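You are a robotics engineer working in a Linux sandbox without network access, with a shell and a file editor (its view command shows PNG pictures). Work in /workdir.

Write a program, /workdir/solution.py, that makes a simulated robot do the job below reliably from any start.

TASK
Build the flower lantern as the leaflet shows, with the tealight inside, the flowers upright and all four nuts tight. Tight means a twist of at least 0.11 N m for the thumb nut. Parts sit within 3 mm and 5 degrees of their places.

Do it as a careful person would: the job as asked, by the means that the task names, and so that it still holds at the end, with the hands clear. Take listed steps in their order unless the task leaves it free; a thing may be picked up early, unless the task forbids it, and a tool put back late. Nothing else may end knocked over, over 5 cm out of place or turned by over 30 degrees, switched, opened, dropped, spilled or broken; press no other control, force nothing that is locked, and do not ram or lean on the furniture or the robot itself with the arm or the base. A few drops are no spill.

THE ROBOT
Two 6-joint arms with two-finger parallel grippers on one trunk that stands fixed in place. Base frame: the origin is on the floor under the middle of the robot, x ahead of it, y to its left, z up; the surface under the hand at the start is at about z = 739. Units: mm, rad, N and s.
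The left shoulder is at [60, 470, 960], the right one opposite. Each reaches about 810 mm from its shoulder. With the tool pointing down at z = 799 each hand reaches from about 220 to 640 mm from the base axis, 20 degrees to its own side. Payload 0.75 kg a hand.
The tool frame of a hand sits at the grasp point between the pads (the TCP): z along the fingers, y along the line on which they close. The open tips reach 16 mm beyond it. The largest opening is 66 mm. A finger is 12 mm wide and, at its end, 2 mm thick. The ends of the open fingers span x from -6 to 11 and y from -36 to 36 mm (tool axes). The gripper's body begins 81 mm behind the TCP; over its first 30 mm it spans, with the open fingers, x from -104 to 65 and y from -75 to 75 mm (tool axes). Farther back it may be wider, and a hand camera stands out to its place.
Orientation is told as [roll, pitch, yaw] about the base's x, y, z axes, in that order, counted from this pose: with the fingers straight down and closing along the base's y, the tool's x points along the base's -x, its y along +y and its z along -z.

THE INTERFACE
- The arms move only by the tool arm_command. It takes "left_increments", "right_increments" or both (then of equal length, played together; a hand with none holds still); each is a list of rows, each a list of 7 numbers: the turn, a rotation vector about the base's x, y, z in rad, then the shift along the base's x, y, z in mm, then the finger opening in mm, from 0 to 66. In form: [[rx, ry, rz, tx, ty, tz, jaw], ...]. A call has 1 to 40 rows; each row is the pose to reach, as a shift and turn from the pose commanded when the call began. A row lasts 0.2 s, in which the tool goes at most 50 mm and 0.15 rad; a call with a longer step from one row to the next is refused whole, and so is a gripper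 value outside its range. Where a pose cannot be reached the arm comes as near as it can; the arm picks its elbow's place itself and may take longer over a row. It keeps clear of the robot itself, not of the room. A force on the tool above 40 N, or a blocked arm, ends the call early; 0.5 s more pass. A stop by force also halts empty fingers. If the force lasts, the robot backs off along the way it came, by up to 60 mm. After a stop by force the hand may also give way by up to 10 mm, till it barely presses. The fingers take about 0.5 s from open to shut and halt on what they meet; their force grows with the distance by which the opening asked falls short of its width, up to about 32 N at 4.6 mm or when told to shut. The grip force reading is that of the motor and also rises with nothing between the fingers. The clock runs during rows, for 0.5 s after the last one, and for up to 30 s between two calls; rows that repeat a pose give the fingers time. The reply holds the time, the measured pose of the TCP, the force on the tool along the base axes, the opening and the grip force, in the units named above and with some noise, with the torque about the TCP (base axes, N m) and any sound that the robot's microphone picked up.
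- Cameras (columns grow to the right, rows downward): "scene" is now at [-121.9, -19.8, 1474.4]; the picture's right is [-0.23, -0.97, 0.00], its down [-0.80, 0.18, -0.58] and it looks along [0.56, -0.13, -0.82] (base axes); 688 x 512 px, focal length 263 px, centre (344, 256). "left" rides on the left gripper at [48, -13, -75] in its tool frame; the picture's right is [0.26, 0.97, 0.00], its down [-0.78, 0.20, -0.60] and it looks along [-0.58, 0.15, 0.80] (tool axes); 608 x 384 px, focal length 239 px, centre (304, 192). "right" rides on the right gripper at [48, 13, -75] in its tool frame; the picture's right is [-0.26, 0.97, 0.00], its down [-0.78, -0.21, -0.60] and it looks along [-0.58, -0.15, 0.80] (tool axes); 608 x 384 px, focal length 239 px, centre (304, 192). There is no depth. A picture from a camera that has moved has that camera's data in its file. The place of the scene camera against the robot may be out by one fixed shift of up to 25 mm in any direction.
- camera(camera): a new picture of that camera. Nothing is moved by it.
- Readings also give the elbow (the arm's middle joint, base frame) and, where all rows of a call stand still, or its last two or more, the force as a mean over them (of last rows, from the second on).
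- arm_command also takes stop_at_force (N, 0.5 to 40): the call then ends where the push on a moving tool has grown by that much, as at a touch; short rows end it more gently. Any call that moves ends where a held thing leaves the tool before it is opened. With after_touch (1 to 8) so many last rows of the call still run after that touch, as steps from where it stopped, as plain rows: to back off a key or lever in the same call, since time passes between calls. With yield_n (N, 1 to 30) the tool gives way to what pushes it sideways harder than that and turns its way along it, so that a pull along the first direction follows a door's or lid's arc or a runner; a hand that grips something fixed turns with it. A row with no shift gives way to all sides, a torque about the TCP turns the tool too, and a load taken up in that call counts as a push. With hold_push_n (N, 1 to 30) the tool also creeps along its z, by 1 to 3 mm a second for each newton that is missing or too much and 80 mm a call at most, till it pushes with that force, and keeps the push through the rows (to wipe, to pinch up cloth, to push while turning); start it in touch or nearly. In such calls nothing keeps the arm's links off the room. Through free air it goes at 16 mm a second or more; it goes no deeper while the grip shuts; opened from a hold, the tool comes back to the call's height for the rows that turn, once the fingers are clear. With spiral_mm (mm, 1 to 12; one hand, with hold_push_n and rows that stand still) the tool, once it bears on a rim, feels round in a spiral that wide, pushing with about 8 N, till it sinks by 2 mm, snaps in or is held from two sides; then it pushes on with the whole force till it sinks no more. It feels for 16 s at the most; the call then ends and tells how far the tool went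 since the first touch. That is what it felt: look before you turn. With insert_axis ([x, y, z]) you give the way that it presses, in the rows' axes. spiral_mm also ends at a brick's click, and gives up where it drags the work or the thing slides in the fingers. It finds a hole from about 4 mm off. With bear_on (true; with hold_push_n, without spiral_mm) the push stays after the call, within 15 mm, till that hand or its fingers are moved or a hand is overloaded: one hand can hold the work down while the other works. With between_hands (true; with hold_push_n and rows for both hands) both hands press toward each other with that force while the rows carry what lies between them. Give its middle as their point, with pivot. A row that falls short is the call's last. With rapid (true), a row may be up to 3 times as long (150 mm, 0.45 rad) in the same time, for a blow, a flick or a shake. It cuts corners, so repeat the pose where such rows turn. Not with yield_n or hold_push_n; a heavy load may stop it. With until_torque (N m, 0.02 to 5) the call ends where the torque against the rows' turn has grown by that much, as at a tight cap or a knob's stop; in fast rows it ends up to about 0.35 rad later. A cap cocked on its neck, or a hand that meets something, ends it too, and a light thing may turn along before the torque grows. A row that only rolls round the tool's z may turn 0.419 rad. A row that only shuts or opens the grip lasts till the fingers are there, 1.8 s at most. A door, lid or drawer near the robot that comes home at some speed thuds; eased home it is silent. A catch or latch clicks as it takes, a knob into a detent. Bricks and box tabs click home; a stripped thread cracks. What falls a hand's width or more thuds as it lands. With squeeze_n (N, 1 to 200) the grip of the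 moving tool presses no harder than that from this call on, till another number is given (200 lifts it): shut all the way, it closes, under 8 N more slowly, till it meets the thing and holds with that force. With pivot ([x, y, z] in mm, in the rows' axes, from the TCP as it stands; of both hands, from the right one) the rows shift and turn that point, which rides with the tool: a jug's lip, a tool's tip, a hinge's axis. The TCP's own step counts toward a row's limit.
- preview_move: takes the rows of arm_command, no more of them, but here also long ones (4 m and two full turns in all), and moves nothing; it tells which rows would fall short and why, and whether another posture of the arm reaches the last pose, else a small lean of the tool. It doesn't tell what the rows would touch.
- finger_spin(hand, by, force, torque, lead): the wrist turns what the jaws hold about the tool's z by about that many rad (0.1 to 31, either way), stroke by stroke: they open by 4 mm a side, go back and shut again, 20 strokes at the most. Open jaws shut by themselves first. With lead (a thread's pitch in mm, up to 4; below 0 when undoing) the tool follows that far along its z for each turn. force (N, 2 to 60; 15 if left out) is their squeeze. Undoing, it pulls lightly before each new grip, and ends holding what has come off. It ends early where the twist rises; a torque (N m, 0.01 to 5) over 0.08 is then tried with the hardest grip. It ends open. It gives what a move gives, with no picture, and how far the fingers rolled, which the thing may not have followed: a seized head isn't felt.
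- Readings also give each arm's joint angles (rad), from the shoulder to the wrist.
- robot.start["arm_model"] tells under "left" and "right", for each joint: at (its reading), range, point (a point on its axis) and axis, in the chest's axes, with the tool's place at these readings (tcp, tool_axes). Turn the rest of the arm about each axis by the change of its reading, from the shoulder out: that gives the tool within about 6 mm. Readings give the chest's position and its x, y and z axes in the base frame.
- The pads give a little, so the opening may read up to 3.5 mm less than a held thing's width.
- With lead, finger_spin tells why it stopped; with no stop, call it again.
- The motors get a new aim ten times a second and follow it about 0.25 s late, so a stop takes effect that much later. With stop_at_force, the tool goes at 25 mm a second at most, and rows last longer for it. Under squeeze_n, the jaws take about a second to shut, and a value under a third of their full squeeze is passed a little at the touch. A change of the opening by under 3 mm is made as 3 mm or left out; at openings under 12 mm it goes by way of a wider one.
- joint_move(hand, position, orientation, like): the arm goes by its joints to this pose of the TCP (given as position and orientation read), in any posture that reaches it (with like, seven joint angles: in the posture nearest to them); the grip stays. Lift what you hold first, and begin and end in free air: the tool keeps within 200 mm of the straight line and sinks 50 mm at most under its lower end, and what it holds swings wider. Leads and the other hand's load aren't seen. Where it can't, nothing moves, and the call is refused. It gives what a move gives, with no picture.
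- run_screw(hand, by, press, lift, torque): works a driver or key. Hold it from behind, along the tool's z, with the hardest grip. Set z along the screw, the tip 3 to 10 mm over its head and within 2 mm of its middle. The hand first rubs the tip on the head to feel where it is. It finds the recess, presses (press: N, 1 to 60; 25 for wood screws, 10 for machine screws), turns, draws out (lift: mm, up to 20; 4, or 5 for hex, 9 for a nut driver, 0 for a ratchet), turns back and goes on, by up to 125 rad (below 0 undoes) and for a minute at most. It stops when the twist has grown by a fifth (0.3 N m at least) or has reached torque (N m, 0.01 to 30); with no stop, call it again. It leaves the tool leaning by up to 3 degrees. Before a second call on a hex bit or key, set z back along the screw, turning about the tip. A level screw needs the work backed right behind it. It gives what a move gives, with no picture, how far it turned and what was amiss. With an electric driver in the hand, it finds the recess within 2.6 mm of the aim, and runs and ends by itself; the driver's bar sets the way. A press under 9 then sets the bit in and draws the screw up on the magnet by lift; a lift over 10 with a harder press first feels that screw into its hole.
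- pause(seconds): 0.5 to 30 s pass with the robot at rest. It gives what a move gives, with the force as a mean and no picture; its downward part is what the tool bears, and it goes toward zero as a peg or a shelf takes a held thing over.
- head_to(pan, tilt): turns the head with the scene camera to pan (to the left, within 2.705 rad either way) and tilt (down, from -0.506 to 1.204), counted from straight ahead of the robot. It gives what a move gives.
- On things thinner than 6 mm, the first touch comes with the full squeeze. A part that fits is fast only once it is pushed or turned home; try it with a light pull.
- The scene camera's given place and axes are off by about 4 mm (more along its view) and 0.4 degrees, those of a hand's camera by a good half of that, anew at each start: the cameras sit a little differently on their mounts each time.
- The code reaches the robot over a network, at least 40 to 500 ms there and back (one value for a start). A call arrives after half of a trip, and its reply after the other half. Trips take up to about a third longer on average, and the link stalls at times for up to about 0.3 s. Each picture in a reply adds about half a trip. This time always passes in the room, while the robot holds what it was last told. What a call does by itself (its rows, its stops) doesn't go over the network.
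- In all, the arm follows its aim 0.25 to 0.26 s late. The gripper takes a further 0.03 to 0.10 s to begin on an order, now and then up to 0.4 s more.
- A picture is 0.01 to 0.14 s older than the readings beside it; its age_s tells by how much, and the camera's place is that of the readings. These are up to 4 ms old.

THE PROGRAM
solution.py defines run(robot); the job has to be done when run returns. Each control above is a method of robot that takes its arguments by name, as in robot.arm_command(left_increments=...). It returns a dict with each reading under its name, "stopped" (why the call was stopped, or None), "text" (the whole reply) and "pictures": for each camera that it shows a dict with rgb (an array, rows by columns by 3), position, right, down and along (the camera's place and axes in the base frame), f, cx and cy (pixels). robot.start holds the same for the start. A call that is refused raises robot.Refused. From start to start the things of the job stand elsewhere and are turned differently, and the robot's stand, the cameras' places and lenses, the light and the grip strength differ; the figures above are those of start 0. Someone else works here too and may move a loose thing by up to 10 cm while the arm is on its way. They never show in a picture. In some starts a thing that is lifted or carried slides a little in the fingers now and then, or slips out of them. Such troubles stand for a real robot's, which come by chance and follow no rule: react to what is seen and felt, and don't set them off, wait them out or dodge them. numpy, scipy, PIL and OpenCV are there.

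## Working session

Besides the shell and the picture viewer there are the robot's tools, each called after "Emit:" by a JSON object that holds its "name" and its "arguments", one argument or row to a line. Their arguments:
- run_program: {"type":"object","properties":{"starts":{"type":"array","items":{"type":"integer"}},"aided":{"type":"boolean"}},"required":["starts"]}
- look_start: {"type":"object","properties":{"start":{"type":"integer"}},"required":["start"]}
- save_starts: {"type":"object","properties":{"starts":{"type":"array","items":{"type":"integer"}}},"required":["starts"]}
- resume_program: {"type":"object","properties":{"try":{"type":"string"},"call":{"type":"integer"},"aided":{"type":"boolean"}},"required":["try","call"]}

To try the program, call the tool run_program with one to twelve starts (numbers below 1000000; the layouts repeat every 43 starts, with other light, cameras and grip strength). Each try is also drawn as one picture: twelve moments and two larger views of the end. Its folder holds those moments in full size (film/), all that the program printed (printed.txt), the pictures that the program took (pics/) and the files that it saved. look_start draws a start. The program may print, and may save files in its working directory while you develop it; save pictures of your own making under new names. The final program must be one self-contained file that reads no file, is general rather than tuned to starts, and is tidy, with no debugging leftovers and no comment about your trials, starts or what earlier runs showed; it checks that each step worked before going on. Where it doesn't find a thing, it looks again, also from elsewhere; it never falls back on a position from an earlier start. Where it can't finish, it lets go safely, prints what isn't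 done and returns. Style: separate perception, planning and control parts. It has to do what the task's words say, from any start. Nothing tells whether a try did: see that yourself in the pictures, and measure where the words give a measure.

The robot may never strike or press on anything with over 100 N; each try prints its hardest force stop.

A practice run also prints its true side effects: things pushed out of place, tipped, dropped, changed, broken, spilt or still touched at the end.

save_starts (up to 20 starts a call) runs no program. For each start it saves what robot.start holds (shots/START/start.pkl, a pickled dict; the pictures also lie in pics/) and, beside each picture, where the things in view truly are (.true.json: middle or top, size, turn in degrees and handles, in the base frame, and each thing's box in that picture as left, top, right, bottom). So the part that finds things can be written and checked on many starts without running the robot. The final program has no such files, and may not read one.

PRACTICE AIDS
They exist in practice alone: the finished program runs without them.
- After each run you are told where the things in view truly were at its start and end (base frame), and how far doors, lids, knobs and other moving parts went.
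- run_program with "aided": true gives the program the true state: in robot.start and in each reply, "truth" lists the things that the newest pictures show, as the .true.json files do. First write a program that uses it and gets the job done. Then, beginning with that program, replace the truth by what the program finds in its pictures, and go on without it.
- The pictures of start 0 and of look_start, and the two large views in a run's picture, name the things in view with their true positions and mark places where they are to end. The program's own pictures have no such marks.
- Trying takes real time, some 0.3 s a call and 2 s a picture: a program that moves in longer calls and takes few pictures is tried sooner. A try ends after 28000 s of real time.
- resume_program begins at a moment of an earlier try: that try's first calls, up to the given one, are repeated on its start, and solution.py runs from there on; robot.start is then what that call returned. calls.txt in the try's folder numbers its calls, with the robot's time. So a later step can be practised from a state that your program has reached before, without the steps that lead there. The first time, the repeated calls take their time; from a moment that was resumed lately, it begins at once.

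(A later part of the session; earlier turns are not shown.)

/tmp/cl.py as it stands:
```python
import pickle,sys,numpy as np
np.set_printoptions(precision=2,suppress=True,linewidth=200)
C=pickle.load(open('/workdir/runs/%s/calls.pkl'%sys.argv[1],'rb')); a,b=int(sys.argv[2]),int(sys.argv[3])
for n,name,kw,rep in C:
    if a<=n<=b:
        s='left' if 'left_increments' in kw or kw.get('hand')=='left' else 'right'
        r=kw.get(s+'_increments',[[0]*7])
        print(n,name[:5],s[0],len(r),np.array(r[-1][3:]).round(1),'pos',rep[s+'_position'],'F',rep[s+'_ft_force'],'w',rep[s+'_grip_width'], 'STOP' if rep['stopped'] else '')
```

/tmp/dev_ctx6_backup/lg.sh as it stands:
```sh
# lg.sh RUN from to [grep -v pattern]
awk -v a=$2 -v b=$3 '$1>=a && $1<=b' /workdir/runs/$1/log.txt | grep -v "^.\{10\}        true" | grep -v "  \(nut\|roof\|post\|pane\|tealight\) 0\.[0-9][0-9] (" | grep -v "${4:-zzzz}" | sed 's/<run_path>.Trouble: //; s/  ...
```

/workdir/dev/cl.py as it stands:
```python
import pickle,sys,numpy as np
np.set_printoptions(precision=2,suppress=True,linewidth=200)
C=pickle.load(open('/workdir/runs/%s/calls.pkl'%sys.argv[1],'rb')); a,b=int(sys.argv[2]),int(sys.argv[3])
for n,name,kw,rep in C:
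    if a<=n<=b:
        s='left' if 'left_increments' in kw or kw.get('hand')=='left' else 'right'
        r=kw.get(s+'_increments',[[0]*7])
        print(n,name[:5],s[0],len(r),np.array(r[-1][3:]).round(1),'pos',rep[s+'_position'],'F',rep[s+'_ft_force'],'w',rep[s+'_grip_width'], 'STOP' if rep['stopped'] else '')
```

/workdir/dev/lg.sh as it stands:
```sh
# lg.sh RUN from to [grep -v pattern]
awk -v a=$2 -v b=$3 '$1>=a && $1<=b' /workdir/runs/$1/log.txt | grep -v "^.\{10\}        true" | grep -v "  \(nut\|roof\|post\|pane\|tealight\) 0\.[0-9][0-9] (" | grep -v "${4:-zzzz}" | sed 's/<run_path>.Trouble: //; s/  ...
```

```bash
cd /workdir; cat dev/p6_plan.py
```

```text
# ======================================================================================
# Planning: hands, grips, places and ways
# ======================================================================================

HAND_BLOCKS = (box((-25, 25), (-75, 75), (-100, -73)),     # the fingers' rail
               box((40, 65), (-33, 33), (-115, -72)),      # the camera
               box((-110, 65), (-28, 28), (-140, -93)),    # the brackets
               box((-35, 35), (-35, 35), (-240, -100)))    # the wrist
LEAST_JOINTS = np.array([-2.0, -1.6, 0.1, -2.6, 0.3, -2.9])
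MOST_JOINTS = np.array([2.0, 1.215, 2.9, 2.6, 2.1, 2.9])
WRIST_REACH = 592.0
DECK_FRONT, DECK_TOP = 194.0, 836.0  # the platform on which the arms stand, with a margin
STAND_OFF = 45.0  # from where a thing is looked at before it is gripped
LIFT = 25.0
RELEASE = 10.0    # by how much the fingers open to let go
BASE_GYRATION = 50.0  # the radius at which the board's friction on the base acts


@functools.lru_cache
def hand_model(opening):
    """The planes of the hand's convex pieces, and points along their edges."""
    fingers = [finger_corners(opening, sign) for sign in (-1, 1)]
    halfway = [np.unique((corners[:, None] + corners).reshape(-1, 3) / 2, axis=0) for corners in HAND_BLOCKS]
    return [convex(corners) for corners in (*fingers, *HAND_BLOCKS)], np.vstack(fingers + halfway)


class Grip:
    """A way to hold a shape: the tool's pose in the shape's frame, and the width between the pads."""

    def __init__(self, point, in_tool, width, tilt, yaw=0.0, gap=9.0):
        self.tool = pose(point, tool_axes(0, -tilt, yaw)) @ pose(-np.array(in_tool, float))
        self.held = inverse(self.tool)
        self.point, self.width, self.tilt = point, width, tilt
        self.opening = min(FULL_OPENING, width + 2 * gap)


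def tilts(least, most):
    return np.radians([t for t in (*range(-90, -10, 10), *range(-10, 30, 5), *range(30, 91, 10)) if least <= t <= most])


GRIPS = {
    POST: [Grip(UP * (POST_HEIGHT - 15), (2, 0, 4 if abs(t) < 0.65 else 11), POST_WIDTH, t) for t in tilts(-60, 60)],
    PANE: [Grip(UP * (PANE_HEIGHT - 12), (2, 0, 2 if abs(t) < 0.3 else 7), PANE_THICKNESS, t) for t in tilts(-30, 30)],
    ROOF: [Grip(UP * 22, (1, 0, 6), 2 * KNOB_RADIUS, t, yaw) for t in tilts(0, 30) for yaw in np.arange(4) * np.pi / 8],
    NUT: [Grip(UP * NUT_HEIGHT / 2, (0, 0, 12.5), 2 * NUT_RADIUS, t, gap=7) for t in (*tilts(-80, 60), *wrap(tilts(-80, 60) + np.pi))],
    TEALIGHT: [Grip(UP * 15, (1.5, 0, 11), 2 * TEALIGHT_RADIUS, t) for t in tilts(-90, 90)],
}
MOST_TILT = {TEALIGHT: 0.1, POST: 0.6, PANE: 0.6, ROOF: 0.6, NUT: 0.0}
BUILDING_GRIPS = {shape: [grip for grip in grips if abs(grip.tilt) <= MOST_TILT[shape]] for shape, grips in GRIPS.items()}


def as_released(shape, held):
    """The pose, over its place on the board, in which a held part is let go: a round one that is held at
    a steep angle is left to tip onto its foot or, where the hand can't lean that far, laid on its side or head."""
    tilt = np.arctan2(-held[2, 0], -held[2, 2])
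    if shape.turns or abs(tilt) < 0.6:
        return np.eye(4)
    least = abs(tilt) - (0.95 if tilt > 0 else 0.8)
    turn = max(least, min(abs(tilt) - 0.45, 0.6)) if least < 0.86 else max(least + 0.08, np.pi / 2) if least < 1.85 else np.pi
    return grounded(shape, shape.middle, rot_y(-np.sign(tilt) * turn), 0)


def grounded(shape, middle, axes, ground):
    """The pose of a shape that touches the ground with these axes, under the point middle."""
    return pose([*(middle - axes @ shape.middle)[:2], resting(shape, axes, ground)], axes)


def at_rest(part, ground):
    """The pose to which a part tips when it is let go."""
    axis = part.pose[:3, 2]
    nearest = np.sign(axis[2]) * UP if abs(axis[2]) > 0.5 else unit(axis * [1, 1, 0])
    return grounded(part.shape, part.middle, turn_between(axis, nearest) @ part.pose[:3, :3], ground)


def trailing(T, grip, step):
    """The pose of the base at T once it has been dragged by step; held by a round rod, it swings into line."""
    for _ in range(8):
        swing = np.cross(T[:3, :3] @ grip.point, step / 8)[2] / BASE_GYRATION ** 2 if grip.width == ROD_WIDTH else 0.0
        T = standing(*(T[:3, 3] + step / 8), yaw_of(T) + swing)
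    return T


def meets_deck(T, opening):
    points = apply(T, hand_model(round(opening))[1])
    return ((points[:, 0] < DECK_FRONT) & (points[:, 2] < DECK_TOP)).any()


def backed(T, distance):
    return T @ pose((0, 0, -distance))


def wrists(tools):
    return tools[..., :3, 3] - Kinematics.HAND * tools[..., :3, 2]


def stretch_cost(distance, limit=WRIST_REACH):
    return np.where(distance < limit, (np.maximum(distance - 545, 0) / 25) ** 2, np.inf)


def lean_cost(tools):
    lean = np.arccos(np.clip(-tools[..., 2, 2], -1, 1))
    return np.where(lean < 1.1, (lean / 0.4) ** 2, np.inf)


class Planner:
    """Chooses hands, grips, places and ways; a cost of infinity stands for impossible."""

    def __init__(self, bench, kinematics):
        self.bench, self.kinematics = bench, kinematics

    def shoulder(self, side):
        return apply(self.kinematics[side].stand, self.kinematics[side].shoulder)

    def stretch(self, side, points):
        return np.linalg.norm(points - self.shoulder(side), axis=-1)

    def obstacles(self, *without):
        return np.vstack([part.skin for part in self.bench.others(*without)])

    def clearance(self, T, opening, obstacles):
        """How far the hand at T stays from the obstacles' points, the ground and the leaflet."""
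        solids, corners = hand_model(round(opening))
        corners = apply(T, corners)
        on_board = apply(inverse(self.bench.board), corners)
        behind = BOARD_SIZE[0] / 2 + 45 + 0.5 * on_board[:, 2].clip(0) - on_board[:, 0]
        least = min(behind.min(), 3 * self.bench.height_over_ground(corners).min())
        points = obstacles[(obstacles > corners.min(0) - [20, 20, 0.5]).all(1) & (obstacles < corners.max(0) + 20).all(1)]
        if len(points):
            points = apply(inverse(T), points)
            least = min(least, *(outside_by(planes, points).min() for planes in solids))
        return least

    def posture_cost(self, side, T, opening):
        """The hand has to be clear of the deck both where it is and where the robot reads it to be."""
        q = self.kinematics[side].reading_for(T)
        if q is None or (q < LEAST_JOINTS).any() or (q > MOST_JOINTS).any():
            return np.inf
        if meets_deck(raised(T, 4), opening) or meets_deck(self.kinematics[side].forward(q), opening):
            return np.inf
        return 0.15 * q[5] ** 2 + 0.3 * q[3] ** 2 + (max(q[1] - 1.12, 0) / 0.02) ** 2

    def rough_costs(self, side, tools, shifts, back):
        """The cost of reaching the tool poses, also shifted by each of the shifts and backed by back."""
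        points = [wrists(tools), wrists(backed(tools, back)), *(wrists(tools) + shift for shift in shifts)]
        return stretch_cost(self.stretch(side, np.array(points)).max(0)) + lean_cost(tools)

    def best_tool(self, side, tools, shifts, opening, obstacles, back=0.0):
        """The cost of the cheapest of the tool poses, and that pose."""
        costs, best = self.rough_costs(side, tools, shifts, back), (np.inf, None)
        for k in np.argsort(costs):
            if costs[k] >= best[0]:
                break
            cost = costs[k] + max(self.posture_cost(side, T, opening) for T in (tools[k], backed(tools[k], back), shifted(tools[k], shifts[-1])))
            if cost < best[0]:
                room = min(self.clearance(backed(tools[k], d), opening, obstacles) for d in {0, back / 2, back})
                cost += (6 / room) ** 2 if room > 1.5 else np.inf
                if cost < best[0]:
                    best = cost, tools[k]
        return best

    def taking(self, side, part, grip, obstacles):
        """The cost of taking a part with a grip, and the tool's pose for it."""
        tools = part.pose @ symmetries(part.shape) @ grip.tool
        return self.best_tool(side, tools, [LIFT * UP], grip.opening, obstacles, STAND_OFF)

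    def putting(self, side, shape, places, held, width, obstacles, lift=LIFT):
        """The cost of putting a shape, at held in the tool's frame, on the best of the places."""
        tools = np.vstack([place @ symmetries(shape, True) @ as_released(shape, held) @ inverse(held) for place in places])
        return self.best_tool(side, tools, [lift * UP], width + RELEASE, obstacles)

    def building(self, side, shape, seat, held, width, obstacles):
        """The cost of filling a seat, and the tool's pose there."""
        return self.putting(side, shape, [self.bench.seat_pose(shape, seat)], held, width, obstacles, ENTRY[shape] + 12)

    def building_options(self, shape):
        """For each open seat, the hardest first, the (cost, side, grip) with which it can be filled."""
        obstacles, options = self.obstacles(), {}
        for seat in self.bench.open_seats(shape):
            ways = [(self.building(side, shape, seat, grip.held, grip.width, obstacles)[0], side, grip)
                    for side in SIDES for grip in BUILDING_GRIPS[shape]]
            options[seat] = sorted((way for way in ways if way[0] < np.inf), key=lambda way: way[0])
        return dict(sorted(options.items(), key=lambda item: -item[1][0][0] if item[1] else 0))

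    def direct(self, parts, ways):
        """The cheapest (part, side, grip) that takes one of the parts in one of the ways, or None."""
        best = np.inf, None
        for part in parts:
            obstacles = self.obstacles(part)
            for cost, side, grip in ways:
                if cost < best[0]:
                    cost += self.taking(side, part, grip, obstacles)[0]
                    if cost < best[0]:
                        best = cost, (part, side, grip)
        return best[1]

    def spots(self, shape, points, avoided=()):
        """Places for a shape that are clear of the points, and the cost of their crowding, which is high among
        the avoided points. The roof lies square to the board; round things may also stand just beside it."""
        bench = self.bench
        places = box(np.arange(-135, 136, 15), np.arange(-300, 301, 15), (0,))
        if not shape.turns:
            beside = BOARD_SIZE[1] / 2 + shape.radius + 30
            places = np.vstack([places, box(np.arange(-120, 61, 15), (-beside, beside), (-BOARD_SIZE[2],))])
        size, norm = (ROOF_SIDE / 2, np.inf) if shape is ROOF else (shape.radius, 2)
        room, tall_room, later_room = (KDTree(apply(inverse(bench.board), p)[:, :2]).query(places[:, :2], p=norm)[0] - size
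                                       for p in (points, points[points[:, 2] > bench.level + 60], np.reshape(avoided, (-1, 3))))
        off_board, places = places[:, 2] < 0, apply(bench.board, places)
        free = (room > 12) & (off_board | (bench.beyond_edge(places) < -min(size + 4.5, 30)))
        costs = (20 / room.clip(1)) ** 2 + (70 / (tall_room + size).clip(1)) ** 2 + 10 * (later_room < 12) + 2 * off_board
        return places[free], costs[free]

    def reach_costs(self, side, places, shape, held, limit):
        """Roughly the cost of having a part at the places, with the hand leaning the best way."""
        tool = as_released(shape, held) @ inverse(held)
        wrist, away = wrists(tool), places - self.shoulder(side)
        distance = np.hypot(np.hypot(away[:, 0], away[:, 1]) - np.hypot(*wrist[:2]), away[:, 2] + wrist[2] + LIFT)
        return stretch_cost(distance, limit) + lean_cost(tool)

    def setting_down(self, part, holds, users, reserved=np.zeros((0, 3)), avoided=()):
        """The cheapest (cost, index of the hold, place) to set a part down from one of the holds
        (cost, side, held, width), if possible where one of the users (side, grip) can take it."""
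        shape, obstacles, best = part.shape, self.obstacles(part), (np.inf, None, None)
        places, crowding = self.spots(shape, np.vstack([obstacles, reserved]), avoided)
        later = np.min([self.reach_costs(side, places, shape, grip.held, np.inf) for side, grip in users], 0)
        costs = np.array([cost + self.reach_costs(side, places, shape, held, WRIST_REACH) for cost, side, held, _ in holds])
        yaws = yaw_of(self.bench.board) + np.arange(4 if shape is POST else 1) * np.pi / 8
        for k in np.argsort(costs.min(0) + crowding + later)[:80]:
            if costs[:, k].min() + crowding[k] + later[k] >= best[0] - 2:
                break
            for index, yaw in itertools.product(np.argsort(costs[:, k])[:4], yaws):
                cost, side, held, width = holds[index]
                there = Part(shape, standing(*places[k], yaw))
                cost += crowding[k] + self.putting(side, shape, [there.pose], held, width, obstacles)[0]
                if cost < best[0]:
                    cost += min(later[k] + 15, *(self.taking(user, there, grip, obstacles)[0] for user, grip in users))
                    best = min(best, (cost, index, there.pose), key=lambda plan: plan[0])
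        return best

    def takes(self, part, *without):
        """The (cost, side, grip) with which a part can be taken, were some others not there."""
        obstacles = self.obstacles(part, *without)
        takes = ((self.taking(side, part, grip, obstacles)[0], side, grip) for side in SIDES for grip in GRIPS[part.shape])
        return (take for take in takes if take[0] < np.inf)

    def shifting(self, part, users, reserved, avoided):
        """The cheapest (cost, part, side, grip, place) to take a part and set it down, see setting_down."""
        takes = list(self.takes(part))
        holds = [(cost + 25 * int(tilt_of(as_released(part.shape, grip.held))), side, grip.held, grip.width) for cost, side, grip in takes]
        cost, index, place = self.setting_down(part, holds, users, reserved, avoided) if takes else (np.inf, None, None)
        return (cost, part, *takes[index][1:], place) if cost < np.inf else (np.inf, part, None, None, None)

    def hindering(self, part):
        """The fewest loose neighbours that keep the hands from a part."""
        near = [other for other in self.bench.loose() if other.shape not in (BASE, PANE) and other is not part
                and np.linalg.norm(other.middle - part.middle) < 160]
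        groups = (group for count in range(3) for group in itertools.combinations(near, count))
        return next((group for group in groups if any(self.takes(part, *group))), ())

    def handles(self):
        """The grips by which the lantern can be dragged, in lists of one width."""
        bench, leans = self.bench, np.radians(np.arange(-40, 41, 10))
        if bench.built(ROOF):
            return [[Grip(UP * (POST_TOP + 22), (1, 0, 6), 2 * KNOB_RADIUS, t, k * np.pi / 8) for t in tilts(0, 30) for k in range(16)]]
        handles = []
        for seat, place in enumerate(ROD_PLACES):
            kinds = [(65, 4, ROD_WIDTH, 16) if seat in bench.open_seats(POST) else (85, 4, POST_WIDTH, 4)]
            for height, depth, width, turns in kinds + [(ROD_TOP - 5, 12, ROD_WIDTH, 16)] * bool(bench.built(PANE)):
                handles.append([Grip(place + UP * height, (2, 0, depth), width, t, 2 * np.pi * k / turns) for t in leans for k in range(turns)])
        return handles

    def dragging(self, route):
        """The (side, grip, route) to drag the lantern along the route, or along as much of it as can be."""
        base, lantern = self.bench.base.pose, self.bench.lantern()
        own, passed = self.obstacles(*self.bench.others(*lantern)), self.obstacles(*lantern)[::5]
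        own, passed = (points[points[:, 2] > self.bench.level + 35] for points in (own, passed))
        while len(route) > 1:
            options = []
            for grips in self.handles():
                poses = list(itertools.accumulate(np.diff(route, axis=0), lambda T, step: trailing(T, grips[0], step), initial=base))
                shifts = np.array([apply(T, grips[0].point) for T in poses]) - apply(base, grips[0].point)
                swing = np.ptp(np.unwrap([yaw_of(T) for T in poses]))
                leading = unit(base[:2, :3] @ grips[0].point) @ unit(route[-1, :2])
                obstacles = np.vstack([own, *(np.vstack([passed, apply(T @ inverse(base), own[::5])]) - shift for T, shift in zip(poses, shifts))])
                tools = base @ np.array([grip.tool for grip in grips])
                for side in SIDES if swing < 1.9 else ():
                    cost, tool = self.best_tool(side, tools, shifts + LIFT * UP, grips[0].opening, obstacles, STAND_OFF)
                    if tool is not None:
                        options.append((cost - leading + 2 * swing ** 2, side, grips[abs(tools - tool).sum((1, 2)).argmin()]))
            if options:
                return (*min(options, key=lambda option: option[0])[1:], route)
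            route = route[:len(route) * 3 // 4]
        raise Trouble("the lantern can't be dragged")

    def aloft(self, side, T, load):
        """T raised till the hand and load, points in its frame, are over all on the bench, and
        drawn toward the shoulder as far as that needs."""
        lowest = apply(T, np.vstack([hand_model(round(FULL_OPENING))[1], load]))[:, 2].min()
        T = raised(T, max(0, self.bench.ceiling() - lowest))
        inward = unit((self.shoulder(side) - wrists(T)) * [1, 1, 0])
        while self.stretch(side, wrists(T)) > WRIST_REACH + 4:
            T = shifted(T, 2 * inward)
        return T

    def way(self, side, start, goal, load):
        """Tool poses that lead from start to goal: up, across and down, unless it is near."""
        step = difference(goal, start)
        if np.hypot(*step[:2]) < 12 and np.linalg.norm(step[3:]) < 0.12:
            return between(start, goal)
        kinematics = self.kinematics[side]
        up, over = (self.aloft(side, T, load) for T in (start, goal))
        a, b = (kinematics.reading_for(T) for T in (up, over))
        across = [self.aloft(side, kinematics.true_tool(q), load) for q in np.linspace(a, b, 2 + int(abs(b - a).max() / 0.15))]
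        return between(start, up) + across[1:] + between(over, goal)


# ======================================================================================
# Planning: where the lantern stands
# ======================================================================================

class Sites:
    """The arms reach over the lantern only on some of the board. This plans, on a grid of shifts
    from its present place, where it stands for each of the leaflet's steps that are left."""

    GRID = 20.0
    SHIFT_COST = 3.0        # of moving the lantern or another part
    OUT_OF_REACH = 70.0     # the cost of a seat that has to be filled with the lantern elsewhere
    PASSING, STANDING = 16.0, 45.0  # the room that it needs from loose parts

    def __init__(self, planner, stay=True):
        self.planner, self.bench = planner, planner.bench
        self.base = self.bench.base.pose
        shifts = box(np.arange(-300, 301, self.GRID), np.arange(-600, 601, self.GRID), (0,))
        self.shifts = shifts[np.argsort(np.linalg.norm(shifts, axis=1))]
        room = np.minimum(-self.bench.beyond_edge(self.base[:3, 3] + self.shifts) - 62,
                          np.min([self.gaps(part.skin[::9], True) for part in self.bench.racks + self.bench.loose(PANE)], 0) - 20)
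        allowed = room >= min(0, room[0] - 2)
        self.shifts, self.cramped = self.shifts[allowed], -0.2 * room[allowed].clip(max=0)
        self.cramped += 100 * (not stay) * (np.linalg.norm(self.shifts, axis=1) < 50)
        self.margin = 7.0 * self.shifts.any(1)  # a move doesn't end exactly where it should
        self.gap_to = {part: self.gaps(part.skin[::5], part.shape is POST) for part in self.bench.loose() if part.shape not in (BASE, PANE)}
        self.clearing = {part: self.SHIFT_COST * (50 if not any(planner.takes(part)) else 2 if part.shape.turns else 1) for part in self.gap_to}
        self.costs = {shape: self.step_costs(shape) for shape in steps_from(self.bench.due())}
        self.routes = self.plan()
        self.next_route = self.routes[self.bench.due()]

    def gaps(self, points, swinging=False):
        """How far the nearest of the points lies outside the base's outline, at each shift."""
        tree, shifts = KDTree(apply(inverse(self.base), points)[:, :2]), (self.shifts @ self.base[:3, :3])[:, :2]
        gaps = tree.query(shifts, p=np.inf)[0] - BASE_SIDE / 2
        return np.minimum(gaps, tree.query(shifts)[0] - BASE.radius + 10) if swinging else gaps

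    def filling_costs(self, side, shape, seat, grip, lantern):
        """The cost of filling a seat, at each shift."""
        tools = self.bench.seat_pose(shape, seat) @ symmetries(shape, True) @ grip.tool
        distance = self.planner.stretch(side, wrists(tools) + UP * (ENTRY[shape] + 12) + self.shifts[:, None])
        costs = np.where(distance + self.margin[:, None] < WRIST_REACH, (np.maximum(distance - 565, 0) / 18) ** 2, np.inf) + 0.1 * lean_cost(tools)
        clear = [np.isfinite(costs[:, k]).any() and self.planner.clearance(T, grip.width + RELEASE, lantern) > 3 for k, T in enumerate(tools)]
        return costs[:, clear].min(1, initial=np.inf)

    def fetching_costs(self, side, part, grip):
        """The cost of taking a part from beside the lantern, at each shift."""
        tools = part.pose @ symmetries(part.shape, tilt_of(part.pose) < 1) @ grip.tool
        costs = np.full(len(self.shifts), np.inf)
        for T, cost in zip(tools, self.planner.rough_costs(side, tools, [LIFT * UP], STAND_OFF)):
            if cost < np.inf:
                points = apply(T, hand_model(round(grip.opening))[1])
                costs = np.minimum(costs, np.where(self.gaps(points[points[:, 2] < self.bench.level + ROD_TOP + 4]) > self.margin - 7, 0.1 * cost, np.inf))
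        return costs

    def relay_costs(self, side, part):
        """The cost of shifting a part to where a hand can take it to build it in, at each shift."""
        planner, shape = self.planner, part.shape
        staying = [other for other in self.gap_to if other is not part and other.shape in steps_from(shape)] + self.bench.racks
        places, costs = planner.spots(shape, np.vstack([other.skin[::5] for other in staying] or [np.zeros((0, 3))]))
        takes = [planner.reach_costs(taker, places, shape, grip.held, WRIST_REACH - 8) for taker in SIDES for grip in GRIPS[shape][::2]
                 if planner.rough_costs(taker, part.pose @ symmetries(shape) @ grip.tool, [LIFT * UP], STAND_OFF).min() < np.inf]
        costs = costs + np.min(takes or [np.full(len(places), np.inf)], 0)
        costs += np.min([planner.reach_costs(side, places, shape, grip.held, WRIST_REACH - 8) for grip in BUILDING_GRIPS[shape]], 0)
        away = (places - self.base[:3, 3] - self.shifts[:, None]) @ self.base[:3, :2]
        clear = abs(away).max(2) - BASE_SIDE / 2 > max(65, shape.radius + 15) + self.margin[:, None]
        return self.SHIFT_COST + np.where(clear, 0.3 * costs, np.inf).min(1, initial=40)

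    def step_costs(self, shape):
        """The cost of building in what is left of a shape, at each shift."""
        bench = self.bench
        earlier = [other for other in SEATS if other not in steps_from(shape)]
        lantern = np.vstack([bench.base.skin, *(apply(self.base @ seat, other.skin) for other in earlier for seat in SEATS[other])])
        seats, parts = bench.open_seats(shape), bench.loose(shape)
        table = np.full((len(seats), len(seats), len(self.shifts)), np.inf)
        for side in SIDES:
            relays = [np.inf if shape is PANE else self.relay_costs(side, part) for part in parts]
            for grip in BUILDING_GRIPS[shape]:
                filling = np.array([self.filling_costs(side, shape, seat, grip, lantern) for seat in seats])
                fetching = np.zeros_like(filling)
                for row, part, relay in zip(fetching, parts, relays):
                    row += np.minimum(relay, self.fetching_costs(side, part, grip))
                table = np.minimum(table, fetching[:, None] + filling)
        orders = itertools.permutations(range(len(seats)))
        return np.min([table[range(len(seats)), order].clip(max=self.OUT_OF_REACH).sum(0) for order in orders], 0)

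    def hems_in(self, part):
        """At each shift, whether a part has to be cleared away before the lantern is moved there."""
        return self.gap_to[part] < (self.PASSING if part.shape is ROOF else self.STANDING)

    def move_costs(self, shape):
        """The cost of moving the lantern from each shift to each before a step, and the shift passed last on the way."""
        lengths = np.linalg.norm(self.shifts[:, None] - self.shifts, axis=2)
        late = PANE not in steps_from(shape) or self.bench.built(PANE)
        steps, arriving = lengths / 300, np.full(len(lengths), self.SHIFT_COST * (4 if late else 1))
        for part, gap in self.gap_to.items():
            if part.shape in steps_from(shape):
                hit = gap < min(self.PASSING, gap[0] - 1)
                steps += self.clearing[part] * np.outer(~hit, hit)
                arriving += self.clearing[part] * (self.hems_in(part) & ~hit)
        costs, before = dijkstra(np.where(lengths < 1.5 * self.GRID, steps, 0), return_predecessors=True)
        return (costs + arriving) * (lengths > 0), before

    def plan(self):
        """For each shape that is left, the indices of the shifts along which the lantern moves before it is built in."""
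        value, choices = 0, []
        for shape in reversed(steps_from(self.bench.due())):
            costs, before = self.move_costs(shape)
            costs += value + self.costs[shape] + self.cramped
            value = costs.min(1)
            choices.insert(0, (shape, costs.argmin(1), before))
        here, routes = 0, {}
        for shape, goals, before in choices:
            route = [goals[here]]
            while route[0] != here:
                route.insert(0, before[here, route[0]])
            here, routes[shape] = route[-1], route
        log("sites %.1f" % value[0], [tuple((self.base[:2, 3] + self.shifts[r[-1]][:2]).round().astype(int).tolist()) for r in routes.values()])
        return routes

    def hopeless(self):
        shape = self.bench.due()
        return self.costs[shape].min() >= self.OUT_OF_REACH * len(self.bench.open_seats(shape))

    def blockers(self):
        """The loose parts that are in the way of the next move."""
        route = self.next_route
        return [part for part, gap in self.gap_to.items()
                if gap[route[1:]].min() < min(self.PASSING, gap[0] - 1) or self.hems_in(part)[route[-1]]]

    def users(self, shape):
        """The (side, grip) that are likely to build in a shape."""
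        place = self.base[:3, 3] + self.shifts[self.routes[shape][-1]]
        distances = {side: self.planner.stretch(side, place) for side in SIDES}
        return [(side, grip) for side in SIDES if distances[side] < min(distances.values()) + 40 for grip in BUILDING_GRIPS[shape][::2]]

    def swept(self, route, shape):
        """Points that mark the room which the lantern needs from a shape, along a route and at its end."""
        outline = box(*[np.linspace(-BASE_SIDE / 2, BASE_SIDE / 2, 13)] * 2, (0,))
        return np.vstack([*(apply(self.base, 1.15 * outline) + self.shifts[k] for k in route),
                          apply(self.base, (1.65 if len(route) > 1 and shape is not ROOF else 1) * outline) + self.shifts[route[-1]],
                          apply(self.base, outline) + self.shifts[route[-1]] + UP * ROD_TOP])

    def shifting(self, part, users=None, keep_clear=()):
        """Planner.shifting to a place that the lantern doesn't need, nor the hands to get at some other parts."""
        routes = [route for shape, route in self.routes.items() if part.shape in steps_from(shape)]
        reserved, avoided = ([self.swept(route, part.shape) for route in chosen] for chosen in (routes[:1], routes))
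        reserved += [other.middle + radius * ring_directions(24) for other in keep_clear for radius in range(20, 141, 20)]
        return self.planner.shifting(part, users or self.users(part.shape), np.vstack(reserved), np.vstack(avoided))
```

```bash
cd /workdir; W=170 bash dev/lg.sh 033_start72 525 560 | head -50; python3 dev/cl.py 033_start72 538 548 | cut -c1-260; cat runs/033_start72/watch.txt | head -30; cat dev/build.py
```

```text
 530 952 at grip [-0.9 -0.6 -0.4 -0.7 -3 -4.4]
 531 954 width 17.2
 532 954 gripped [0.7 0.2 0.6 -0.3 4.2 0.1] 0.72 174
 534 956 held [-0 -0 0 -0.1 0.5 -0.8] 0.57 174
 536 964 held [0 0 -0.4 0 0.6 -0.8] 0.90 171
 536 964 lantern (405.9 -141.6 750.6 yaw 11.7 tilt 0.3) [-1.3 -1.1 -0.6 -5.9 3.5 5.5] 0.82 922
 539 969 held [0.1 0 -0.2 0.4 0.4 -1.1] 0.73 174
 539 969 lantern (406.7 -141.1 751.0 yaw 11.7 tilt 0.4) [0.8 0.5 0.4 2.1 -3.1 0 ] 0.74 414
 543 975 above [0.7 0.1 2.1 3 2.6 -6.4] [-2.5 -2.3 0.1] [0.52 3.44 -1.85 1.52 2.1 -1.38]
 544 977 on rod -3.3 [-0.5 0.2 10.4]
 547 982 held [-1.3 -0 -1 -1 1.8 -0.7] 0.75 165
 547 982 height 4.9
 551 988 nut gap 5.69 [-1.1 1.7 0.8] 0.69 [0.37 -0.52 15.34]
 553 991 settled [0.1 0.7 2.7 -10.9 0.6 0 ] [0.1 -0.3 -0 -2.7 4.5 -2.5]
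 555 996 turned 10.777439490819317 0.02992092419381176 [-1.1 -1.6 -0.5] False
 560 1003 nut gap 5.15 [0.5 1.4 0.1] 0.71 [0.77 0.19 18.58]
538 arm_c r 4 [ 2.2 -1.6 -9.6  0. ] pos [353.8, -114.3, 894.6] F [0.4, 0.6, 1.8] w 17.2 
540 arm_c r 2 [-0.9  2.  -2.7  0. ] pos [353.4, -114.5, 890.4] F [-0.2, -1.5, 2.1] w 17.2 
541 arm_c r 1 [ 0.5  0.8 -0.   0. ] pos [353.7, -113.9, 888.9] F [-1.2, -0.7, 0.3] w 17.2 
542 arm_c r 1 [ 0.1  0.1 -0.   0. ] pos [354.3, -112.6, 888.8] F [0.4, 0.7, 1.1] w 17.2 
543 arm_c r 1 [-0.4 -1.3 -0.   0. ] pos [353.1, -113.9, 888.4] F [-2.5, -2.3, 0.1] w 17.2 
544 arm_c r 5 [  0.5  -1.4 -10.8   0. ] pos [353.4, -112.5, 884.3] F [-0.5, 0.2, 10.4] w 16.9 
545 arm_c r 14 [0. 0. 0. 0.] pos [353.6, -112.5, 883.4] F [2.2, 3.6, 14.5] w 16.9 
546 arm_c r 1 [0.3 2.7 8.3 0. ] pos [353.5, -112.5, 883.5] F [0.1, 1.7, 6.2] w 16.9 
548 arm_c r 1 [ 0.  0.  0. 27.] pos [353.4, -112.7, 883.4] F [0.8, 1.5, 0.3] w 27.1 
139 278 ight 28.0 1
140 280 ight 17.0 1
142 282 ight 11.0 1
144 285 ight 13.0 2
145 287 ight 5.0 1
146 288 ight 3.0 1
171 331 post@-45 19.0 1
172 333 post@-45 13.0 1
174 336 post@-45 7.0 1
176 339 post@-45 5.0 1
177 341 post@-45 17.0 1
178 343 post@-45 12.0 1
180 345 post@-45 9.0 0
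184 351 post@-45 0.0 0
208 393 post@-135 18.0 0
209 395 post@-135 11.0 0
211 397 post@-135 9.0 1
212 400 post@-135 0.0 0
238 444 post@45 18.0 0
239 445 post@45 12.0 0
241 447 post@45 9.0 0
242 449 post@45 0.0 1
272 498 post@135 18.0 0
273 500 post@135 12.0 1
275 502 post@135 8.0 0
276 504 post@135 0.0 0
386 707 pane@0 58.0 0
387 710 pane@0 19.0 0
388 712 pane@0 0.0 0
415 756 pane@-180 59.0 0
# build.py final | dev [resume=RUN:CALL] [stop=EXPR] [extra=FILE]
import glob,sys,re,os
src=''.join(open(f).read() for f in sorted(glob.glob('/workdir/dev/p[0-9]*.py')))
opt=dict(a.split('=',1) for a in sys.argv[2:])
if sys.argv[1]=='final':
    src=''.join(l for l in src.splitlines(True) if not re.match(r'\s*(log|debug|log_trouble)\(',l))
else:
    resume,call=None,0
    if 'resume' in opt:
        run,call=opt['resume'].split(':'); call=int(call); resume='/workdir/runs/%s/state/%04d.pkl'%(run,call); assert os.path.exists(resume),os.listdir(os.path.dirname(resume))
    src+='\nRESUME=%r; CALL0=%d\nSTOP=lambda B: %s\n'%(resume,call,opt.get('stop','False'))+open('/workdir/dev/hooks.py').read()
    if 'extra' in opt: src+=open(opt['extra']).read()
compile(src,'solution.py','exec'); open('/workdir/solution.py','w').write(src); print(len(src.splitlines()),'lines')
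```

```bash
cd /workdir; cat dev/p4_fit.py; cat dev/smoke.py
```

```text
# ======================================================================================
# Perception: fitting a shape to the edges in pictures
# ======================================================================================

HUE_STRESSED = 2 * np.eye(3) - np.ones((3, 3)) / 3  # so that shadows count for less


def spread_of(shift, turn):
    """Covariance of a pose from the deviations along and about the three axes."""
    return np.diag(np.r_[np.broadcast_to(shift, 3), np.broadcast_to(turn, 3)] ** 2.0)


def carried(spread, lever):
    """The covariance of a pose whose origin lies by lever from that of the given one."""
    transfer = np.eye(6)
    transfer[:3, 3:] = np.cross(np.eye(3), lever).T
    return transfer @ spread @ transfer.T


class Fit:
    """A fitted pose and its covariance; support is the share of the expected edges that was
    found, and seen is their length in pixels."""

    def __init__(self, T, spread, support=0.0, seen=0.0):
        self.pose, self.spread, self.support, self.seen = T, spread, support, seen


def sample(image, pixels, interpolation=cv2.INTER_LINEAR):
    pixels = pixels.astype(np.float32)
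    return cv2.remap(image, pixels[..., 0], pixels[..., 1], interpolation, borderMode=cv2.BORDER_REPLICATE)


def expected_edges(shape, T, view, others, held):
    """Where the view should show edges of the shape at T (in the tool's frame if it is held):
    pixels, normals, colours, whether they are outline, lengths, and slopes by a step of T."""
    frame = view.tool if held else np.eye(4)
    world = frame @ T
    eye = apply(inverse(world), view.eye)
    points, along, outward, colours = shape.outline(eye)
    pixels, depth = view.project(apply(world, points))
    keep = (depth > 30) & (sample(view.free, pixels[None], cv2.INTER_NEAREST)[0] > 0)
    keep[keep] = ~shape.hides(points[keep], eye)
    for other in others:
        if keep.any():
            into = inverse(other.pose)
            keep[keep] = ~other.shape.hides(apply(into @ world, points[keep]), apply(into, view.eye))
    points, along, outward, colours, pixels, depth = (a[keep] for a in (points, along, outward, colours, pixels, depth))
    way = view.project(apply(world, points + along))[0] - pixels
    normals = unit(way) @ [[0, 1], [-1, 0]]
    aside = ((view.project(apply(world, points + outward))[0] - pixels) * normals).sum(1)
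    normals[aside < 0] *= -1
    slant = -(normals * (pixels - view.centre)).sum(1) / view.f
    by_shift = np.c_[normals, slant] * (view.f / depth)[:, None] @ view.camera[:3, :3].T @ frame[:3, :3]
    slopes = np.c_[by_shift, np.cross(points @ T[:3, :3].T, by_shift)]
    return pixels, normals, colours, outward.any(1), np.linalg.norm(way, axis=1) * shape.spacing, slopes


def edges_across(view, pixels, normals, colours, is_outline, reach, count):
    """Offsets and strengths of the likeliest edges along each normal."""
    offsets = np.arange(-reach - 1.5, reach + 1.6, 0.5)
    places = pixels[:, None] + offsets[:, None] * normals[:, None]
    along = (normals @ [[0, 1], [-1, 0]])[:, None]
    image = view.rgb.astype(np.float32)
    profile = sum(sample(image, places + k * along, cv2.INTER_CUBIC) for k in (-0.9, 0, 0.9)) / 3
    change = np.linalg.norm((profile[:, 2:] - profile[:, :-2]) @ HUE_STRESSED, axis=2)
    own = np.zeros(places.shape[:2])
    for colour in np.unique(colours):
        own[colours == colour] = sample(view.colours[colour], places[colours == colour]) / 255
    before, here, after = change[:, 1:-3], change[:, 2:-2], change[:, 3:-1]
    contrast = here / (profile[:, 3:-3].mean(2) + 25)
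    inner, outer = own[:, :-6], own[:, 6:]
    plain = (colours == COLOURS.index("any"))[:, None]
    suits = np.where(is_outline[:, None], inner * (1 - 0.5 * outer * ~plain), 0.6 * np.maximum(inner, outer))
    strengths = contrast ** 2 / (contrast ** 2 + 0.15 ** 2) * (0.1 + 0.9 * suits) * ((here >= before) & (here > after))
    strengths *= sample(view.free, places[:, 3:-3], cv2.INTER_NEAREST)
    peaks = offsets[3:-3] + 0.25 * (before - after) / np.minimum(before - 2 * here + after, -1e-6)
    best = np.argsort(-strengths, axis=1)[:, :count]
    return np.take_along_axis(peaks, best, 1), np.take_along_axis(strengths, best, 1)


def group_edges(members, T, view, others, held):
    """expected_edges of several parts whose poses are given in the frame T."""
    placed, rows = [Part(member.shape, T @ member.pose) for member in members], []
    for part in placed:
        *row, slopes = expected_edges(part.shape, part.pose, view, [*others, *(p for p in placed if p is not part)], held)
        slopes[:, 3:] += np.cross(part.pose[:3, 3] - T[:3, 3], slopes[:, :3])
        rows.append((*row, slopes))
    return [np.concatenate(column) for column in zip(*rows)]


def fit_shape(shape, guess, spread, views, others=(), held=False, riders=()):
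    """The pose near the guess at which the edges of the shape, and of the parts that ride on it,
    lie best on those in the views.

    A seventh unknown, by how many pixels outlines seem too wide, is fitted along.
    """
    members = [Part(shape, np.eye(4)), *riders]
    prior = np.zeros((7, 7))
    prior[:6, :6], prior[6, 6] = spread + 1e-10 * np.eye(6), 0.2 ** 2
    firmness, T = np.linalg.inv(prior), guess
    for wide in (True, False, False):
        rows = []
        for view in views:
            pixels, normals, colours, is_outline, lengths, slopes = group_edges(members, T, view, others, held)
            if len(pixels) >= 8:
                doubt = np.sqrt(np.percentile((slopes @ spread * slopes).sum(1), 90))
                reach = np.clip(round(2.5 * doubt), 3, 28) if wide else 3
                lengths = np.minimum(lengths, 3.0)
                rows.append((np.c_[slopes, is_outline], lengths, lengths / max(6.0, lengths.sum() / 80), np.full(len(pixels), reach),
                             *edges_across(view, pixels, normals, colours, is_outline, reach, 5 if wide else 3)))
        if not rows:
            return Fit(guess, spread)
        slopes, lengths, weights, reach, peaks, strengths = (np.concatenate(column) for column in zip(*rows))
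        back = np.r_[difference(guess, T), 0]
        steps, blurs = np.zeros((1, 7)), (0.9, 0.7, 0.6, 0.6)

        def matches(blur):
            misses = peaks.astype(np.float32) - (steps @ slopes.T).astype(np.float32)[..., None]
            return strengths.astype(np.float32) * np.exp(-0.5 * np.minimum((misses / np.float32(blur)) ** 2, 50))

        def best(blur, count):
            gain = np.log1p(matches(blur).max(2) / 0.2) @ weights
            return steps[np.argsort(0.5 * ((steps - back) @ firmness * (steps - back)).sum(1) - gain)[:count]]

        if wide:
            blur = max(1.0, np.median(reach) / 6)
            draws = np.random.default_rng(0).normal(size=(int(np.clip(4e5 / len(peaks), 60, 40 * np.median(reach))), 7))
            steps = np.vstack([steps, 1.2 * draws @ np.linalg.cholesky(prior).T])
            steps, blurs = best(blur, 10), np.geomspace(blur, 0.7, 8)
        for blur in blurs:
            shares = matches(blur)
            shares = shares / (shares.sum(2, keepdims=True) + 0.15) * (weights / (0.6 * blur) ** 2)[:, None]
            normal = (slopes.T * shares.sum(2)[:, None]) @ slopes + firmness
            steps = np.linalg.solve(normal, ((shares * peaks).sum(2) @ slopes + firmness @ back)[..., None])[..., 0]
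        steps = best(0.7, 1)
        T = moved(T, steps[0, :6])
    found = np.minimum(matches(0.8)[0].max(1) / 0.4, 1)
    counts = lengths * (0.4 + 0.6 * slopes[:, 6])
    return Fit(T, np.linalg.inv(normal[0])[:6, :6], found @ counts / counts.sum(), lengths.sum())


def fit_racked(guess, shift, views, others):
    """Fits a pane that stands on its edge in a rack, where it may lean either way."""
    own = np.kron(np.eye(2), levelled(guess)[:3, :3])
    spread = own @ spread_of([shift, shift / 2, 0.7], [0.025, 0.003, 0.015]) @ own.T
    guesses = [levelled(guess) @ pose(axes=rot_x(lean)) for lean in (0.075, -0.075, 0)]
    return max((fit_shape(PANE, T, spread, views, others) for T in guesses), key=lambda fit: fit.support)


def fit_held(shape, held, view, pivoted=False):
    """Fits a part in the tool's frame; between the pads it may have slid down, or turned if it was pushed.
    Where that doesn't explain the view, the part is looked for farther off."""
    pads = np.array([2.0, 0.0, 8.0])
    down = unit(-view.tool[2, :3] * [1, 0, 1])

    def search(best, spread, margin, *offsets):
        for turn, aside, slide in itertools.product(*offsets):
            guess = pose(pads + slide * down + [aside, 0, 0], rot_y(turn)) @ pose(-pads) @ held
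            fit = fit_shape(shape, guess, carried(spread, guess[:3, 3] - pads), [view], held=True)
            if best is None or fit.support > best.support + margin:
                best = fit
            if best.support > 0.9:
                break
        return best

    spread = spread_of([0.5, 0.3, 0.5], [0.004, 0.03 if pivoted else 0.003 if shape is NUT else 0.015, 0.004 if shape is PANE else 0.02])
    spread[:3, :3] += 2.5 ** 2 * np.outer(down, down)
    near = search(None, spread, 0.08, (0, -0.1, 0.1, -0.2, 0.2) if pivoted else (0,), (0,), (0, 6, 12))
    if near.support > (0.72 if shape is PANE else 0.55) or shape is NUT:
        return near
    far = search(None, spread + spread_of([2.5, 0, 1.5], [0, 0.035, 0]), 0.02, (0, -0.1, 0.1), (0, -7, 7), (0, 9, -7))
    return far if far.support > near.support + 0.12 else near


def signs_of_reversal(view, T):
    """Above 0 if the view shows a nut to be the other way up than at T, below 0 if it is that way up,
    and 0 if neither face is seen well. Only the underside, which takes the thread, is countersunk."""
    facing = unit(apply(inverse(T), view.eye) - NUT.middle)[2]
    if abs(facing) < 0.5:
        return 0.0
    centres, image = box(*[np.linspace(-0.6, 0.6, 7)] * 2, (NUT_HEIGHT * (facing > 0),)), view.rgb.astype(np.float32)

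    def rim(radius):
        inner, outer = (sample(image, view.project(apply(T, centres[:, None] + r * ring_directions(32)))[0], cv2.INTER_CUBIC)
                        for r in (radius - 0.3, radius + 0.3))
        return np.median(np.linalg.norm(outer - inner, axis=2), axis=1).max()

    countersunk = (rim(NUT_COUNTERSINK) - rim(NUT_COUNTERSINK + 1.5)) / (rim(NUT_BORE) + 1e-3)
    return np.sign(facing) * (min(countersunk, 1.0) - 0.5)
# offline smoke test of the skills with an ideal kinematic robot and perfect fits
import sys; ARGS=sys.argv[1:]; sys.argv=['x']; __name__='m'
src=open('/workdir/dev/plansim.py').read()
exec(src[:src.index('class FakeArm')]); exec(src[src.index('def layout'):src.index('MAPS=')].replace('Builder(None)','Builder(ROBOT)'))
VERB='-v' in ARGS
debug=lambda *a:None
class Refused(Exception): pass
class Robot:
    Refused=Refused
    def __init__(s):
        s.start=pickle.load(open('/workdir/shots/0/start.pkl','rb')); s.rep=dict(s.start); s.t=0; s.n=0
        s.K={k:Kinematics((60,470*SIDES[k],960),np.eye(4)) for k in SIDES}
        s.order={k:pose(s.rep[k+'_position'],tool_axes(*s.rep[k+'_orientation'])) for k in SIDES}; s.q={k:s.K[k].solve(s.order[k]) for k in SIDES}; s.turn=0
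    def go(s,k,T):
        c=s.K[k].solve(T); assert c is not None,'unreachable command'
        w=s.K[k].weight_arms(s.q[k]); half=Arm.FRICTION+Arm.LOAD_FRICTION*abs(w); mid=c+Arm.SAG*w
        assert abs(c-s.q[k]).max()<1.0 or s.n<3,(c,s.q[k])
        q=np.clip(s.q[k],mid-half,mid+half); s.turn+=max(0,q[5]-s.q[k][5])*(B.hands[k].arm.jaw==0 and getattr(B.hands[k],'part',0) in (None,) ); s.q[k]=q; P=s.K[k].forward(q)
        s.rep[k+'_position']=P[:3,3].tolist(); s.rep[k+'_orientation']=Rotation.from_matrix(P[:3,:3]@POINTING_DOWN).as_euler('xyz').tolist()
        s.rep[k+'_torque']=[0,0,min(0.25,max(0,(s.turn-32)*2))]; s.rep['stopped']=None
    def joint_move(s,hand,position,orientation,like): s.order[hand]=pose(position,tool_axes(*orientation)); s.go(hand,s.order[hand]); return dict(s.rep)
    def arm_command(s,until_torque=None,squeeze_n=None,**kw):
        (name,rows),=kw.items(); k=name.split('_')[0]; assert 1<=len(rows)<=40; o=last=s.order[k]; s.n+=1; s.t+=0.2*len(rows)+0.75
        for r in rows:
            T=moved(o,np.r_[r[3:6],r[:3]]); d=difference(T,last); roll=np.linalg.norm(d[:3])<1e-6 and np.linalg.norm(np.cross(d[3:],last[:3,2]))<1e-6
            assert np.linalg.norm(d[:3])<=50 and np.linalg.norm(d[3:])<=(0.419 if roll else 0.15),d
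            last=T; s.go(k,T)
        s.order[k]=last; s.rep[k+'_grip_width']=rows[-1][6] or 17.0
        if rows[-1][6]>28: s.turn=0
        return dict(s.rep)
    def camera(s,camera):
        s.t+=0.4; p=dict(s.start['pictures'][camera]); K=B.hands[camera].arm.kinematics; C=K.forward(s.q[camera])@K.mount
        p.update(position=C[:3,3],right=C[:3,0],down=C[:3,1],along=C[:3,2]); return dict(pictures={camera:p})
fit_shape=lambda shape,guess,spread,*a,**k: Fit(guess,spread,0.95,500)
Hand.holds=lambda s,w: True; signs_of_reversal=lambda v,T: -1
for n in [int(a) for a in ARGS if a.isdigit()]:
    ROBOT=Robot(); B=layout(n); B.look_round=lambda: None; t=time.time()
    log_trouble=lambda: __import__('traceback').print_exc()
    B.work((Trouble,)); B.finish((Trouble,)); print(n,B.undone(),'calls',ROBOT.n,'sim %.0f'%ROBOT.t,'%.0fs'%(time.time()-t),flush=True)
```

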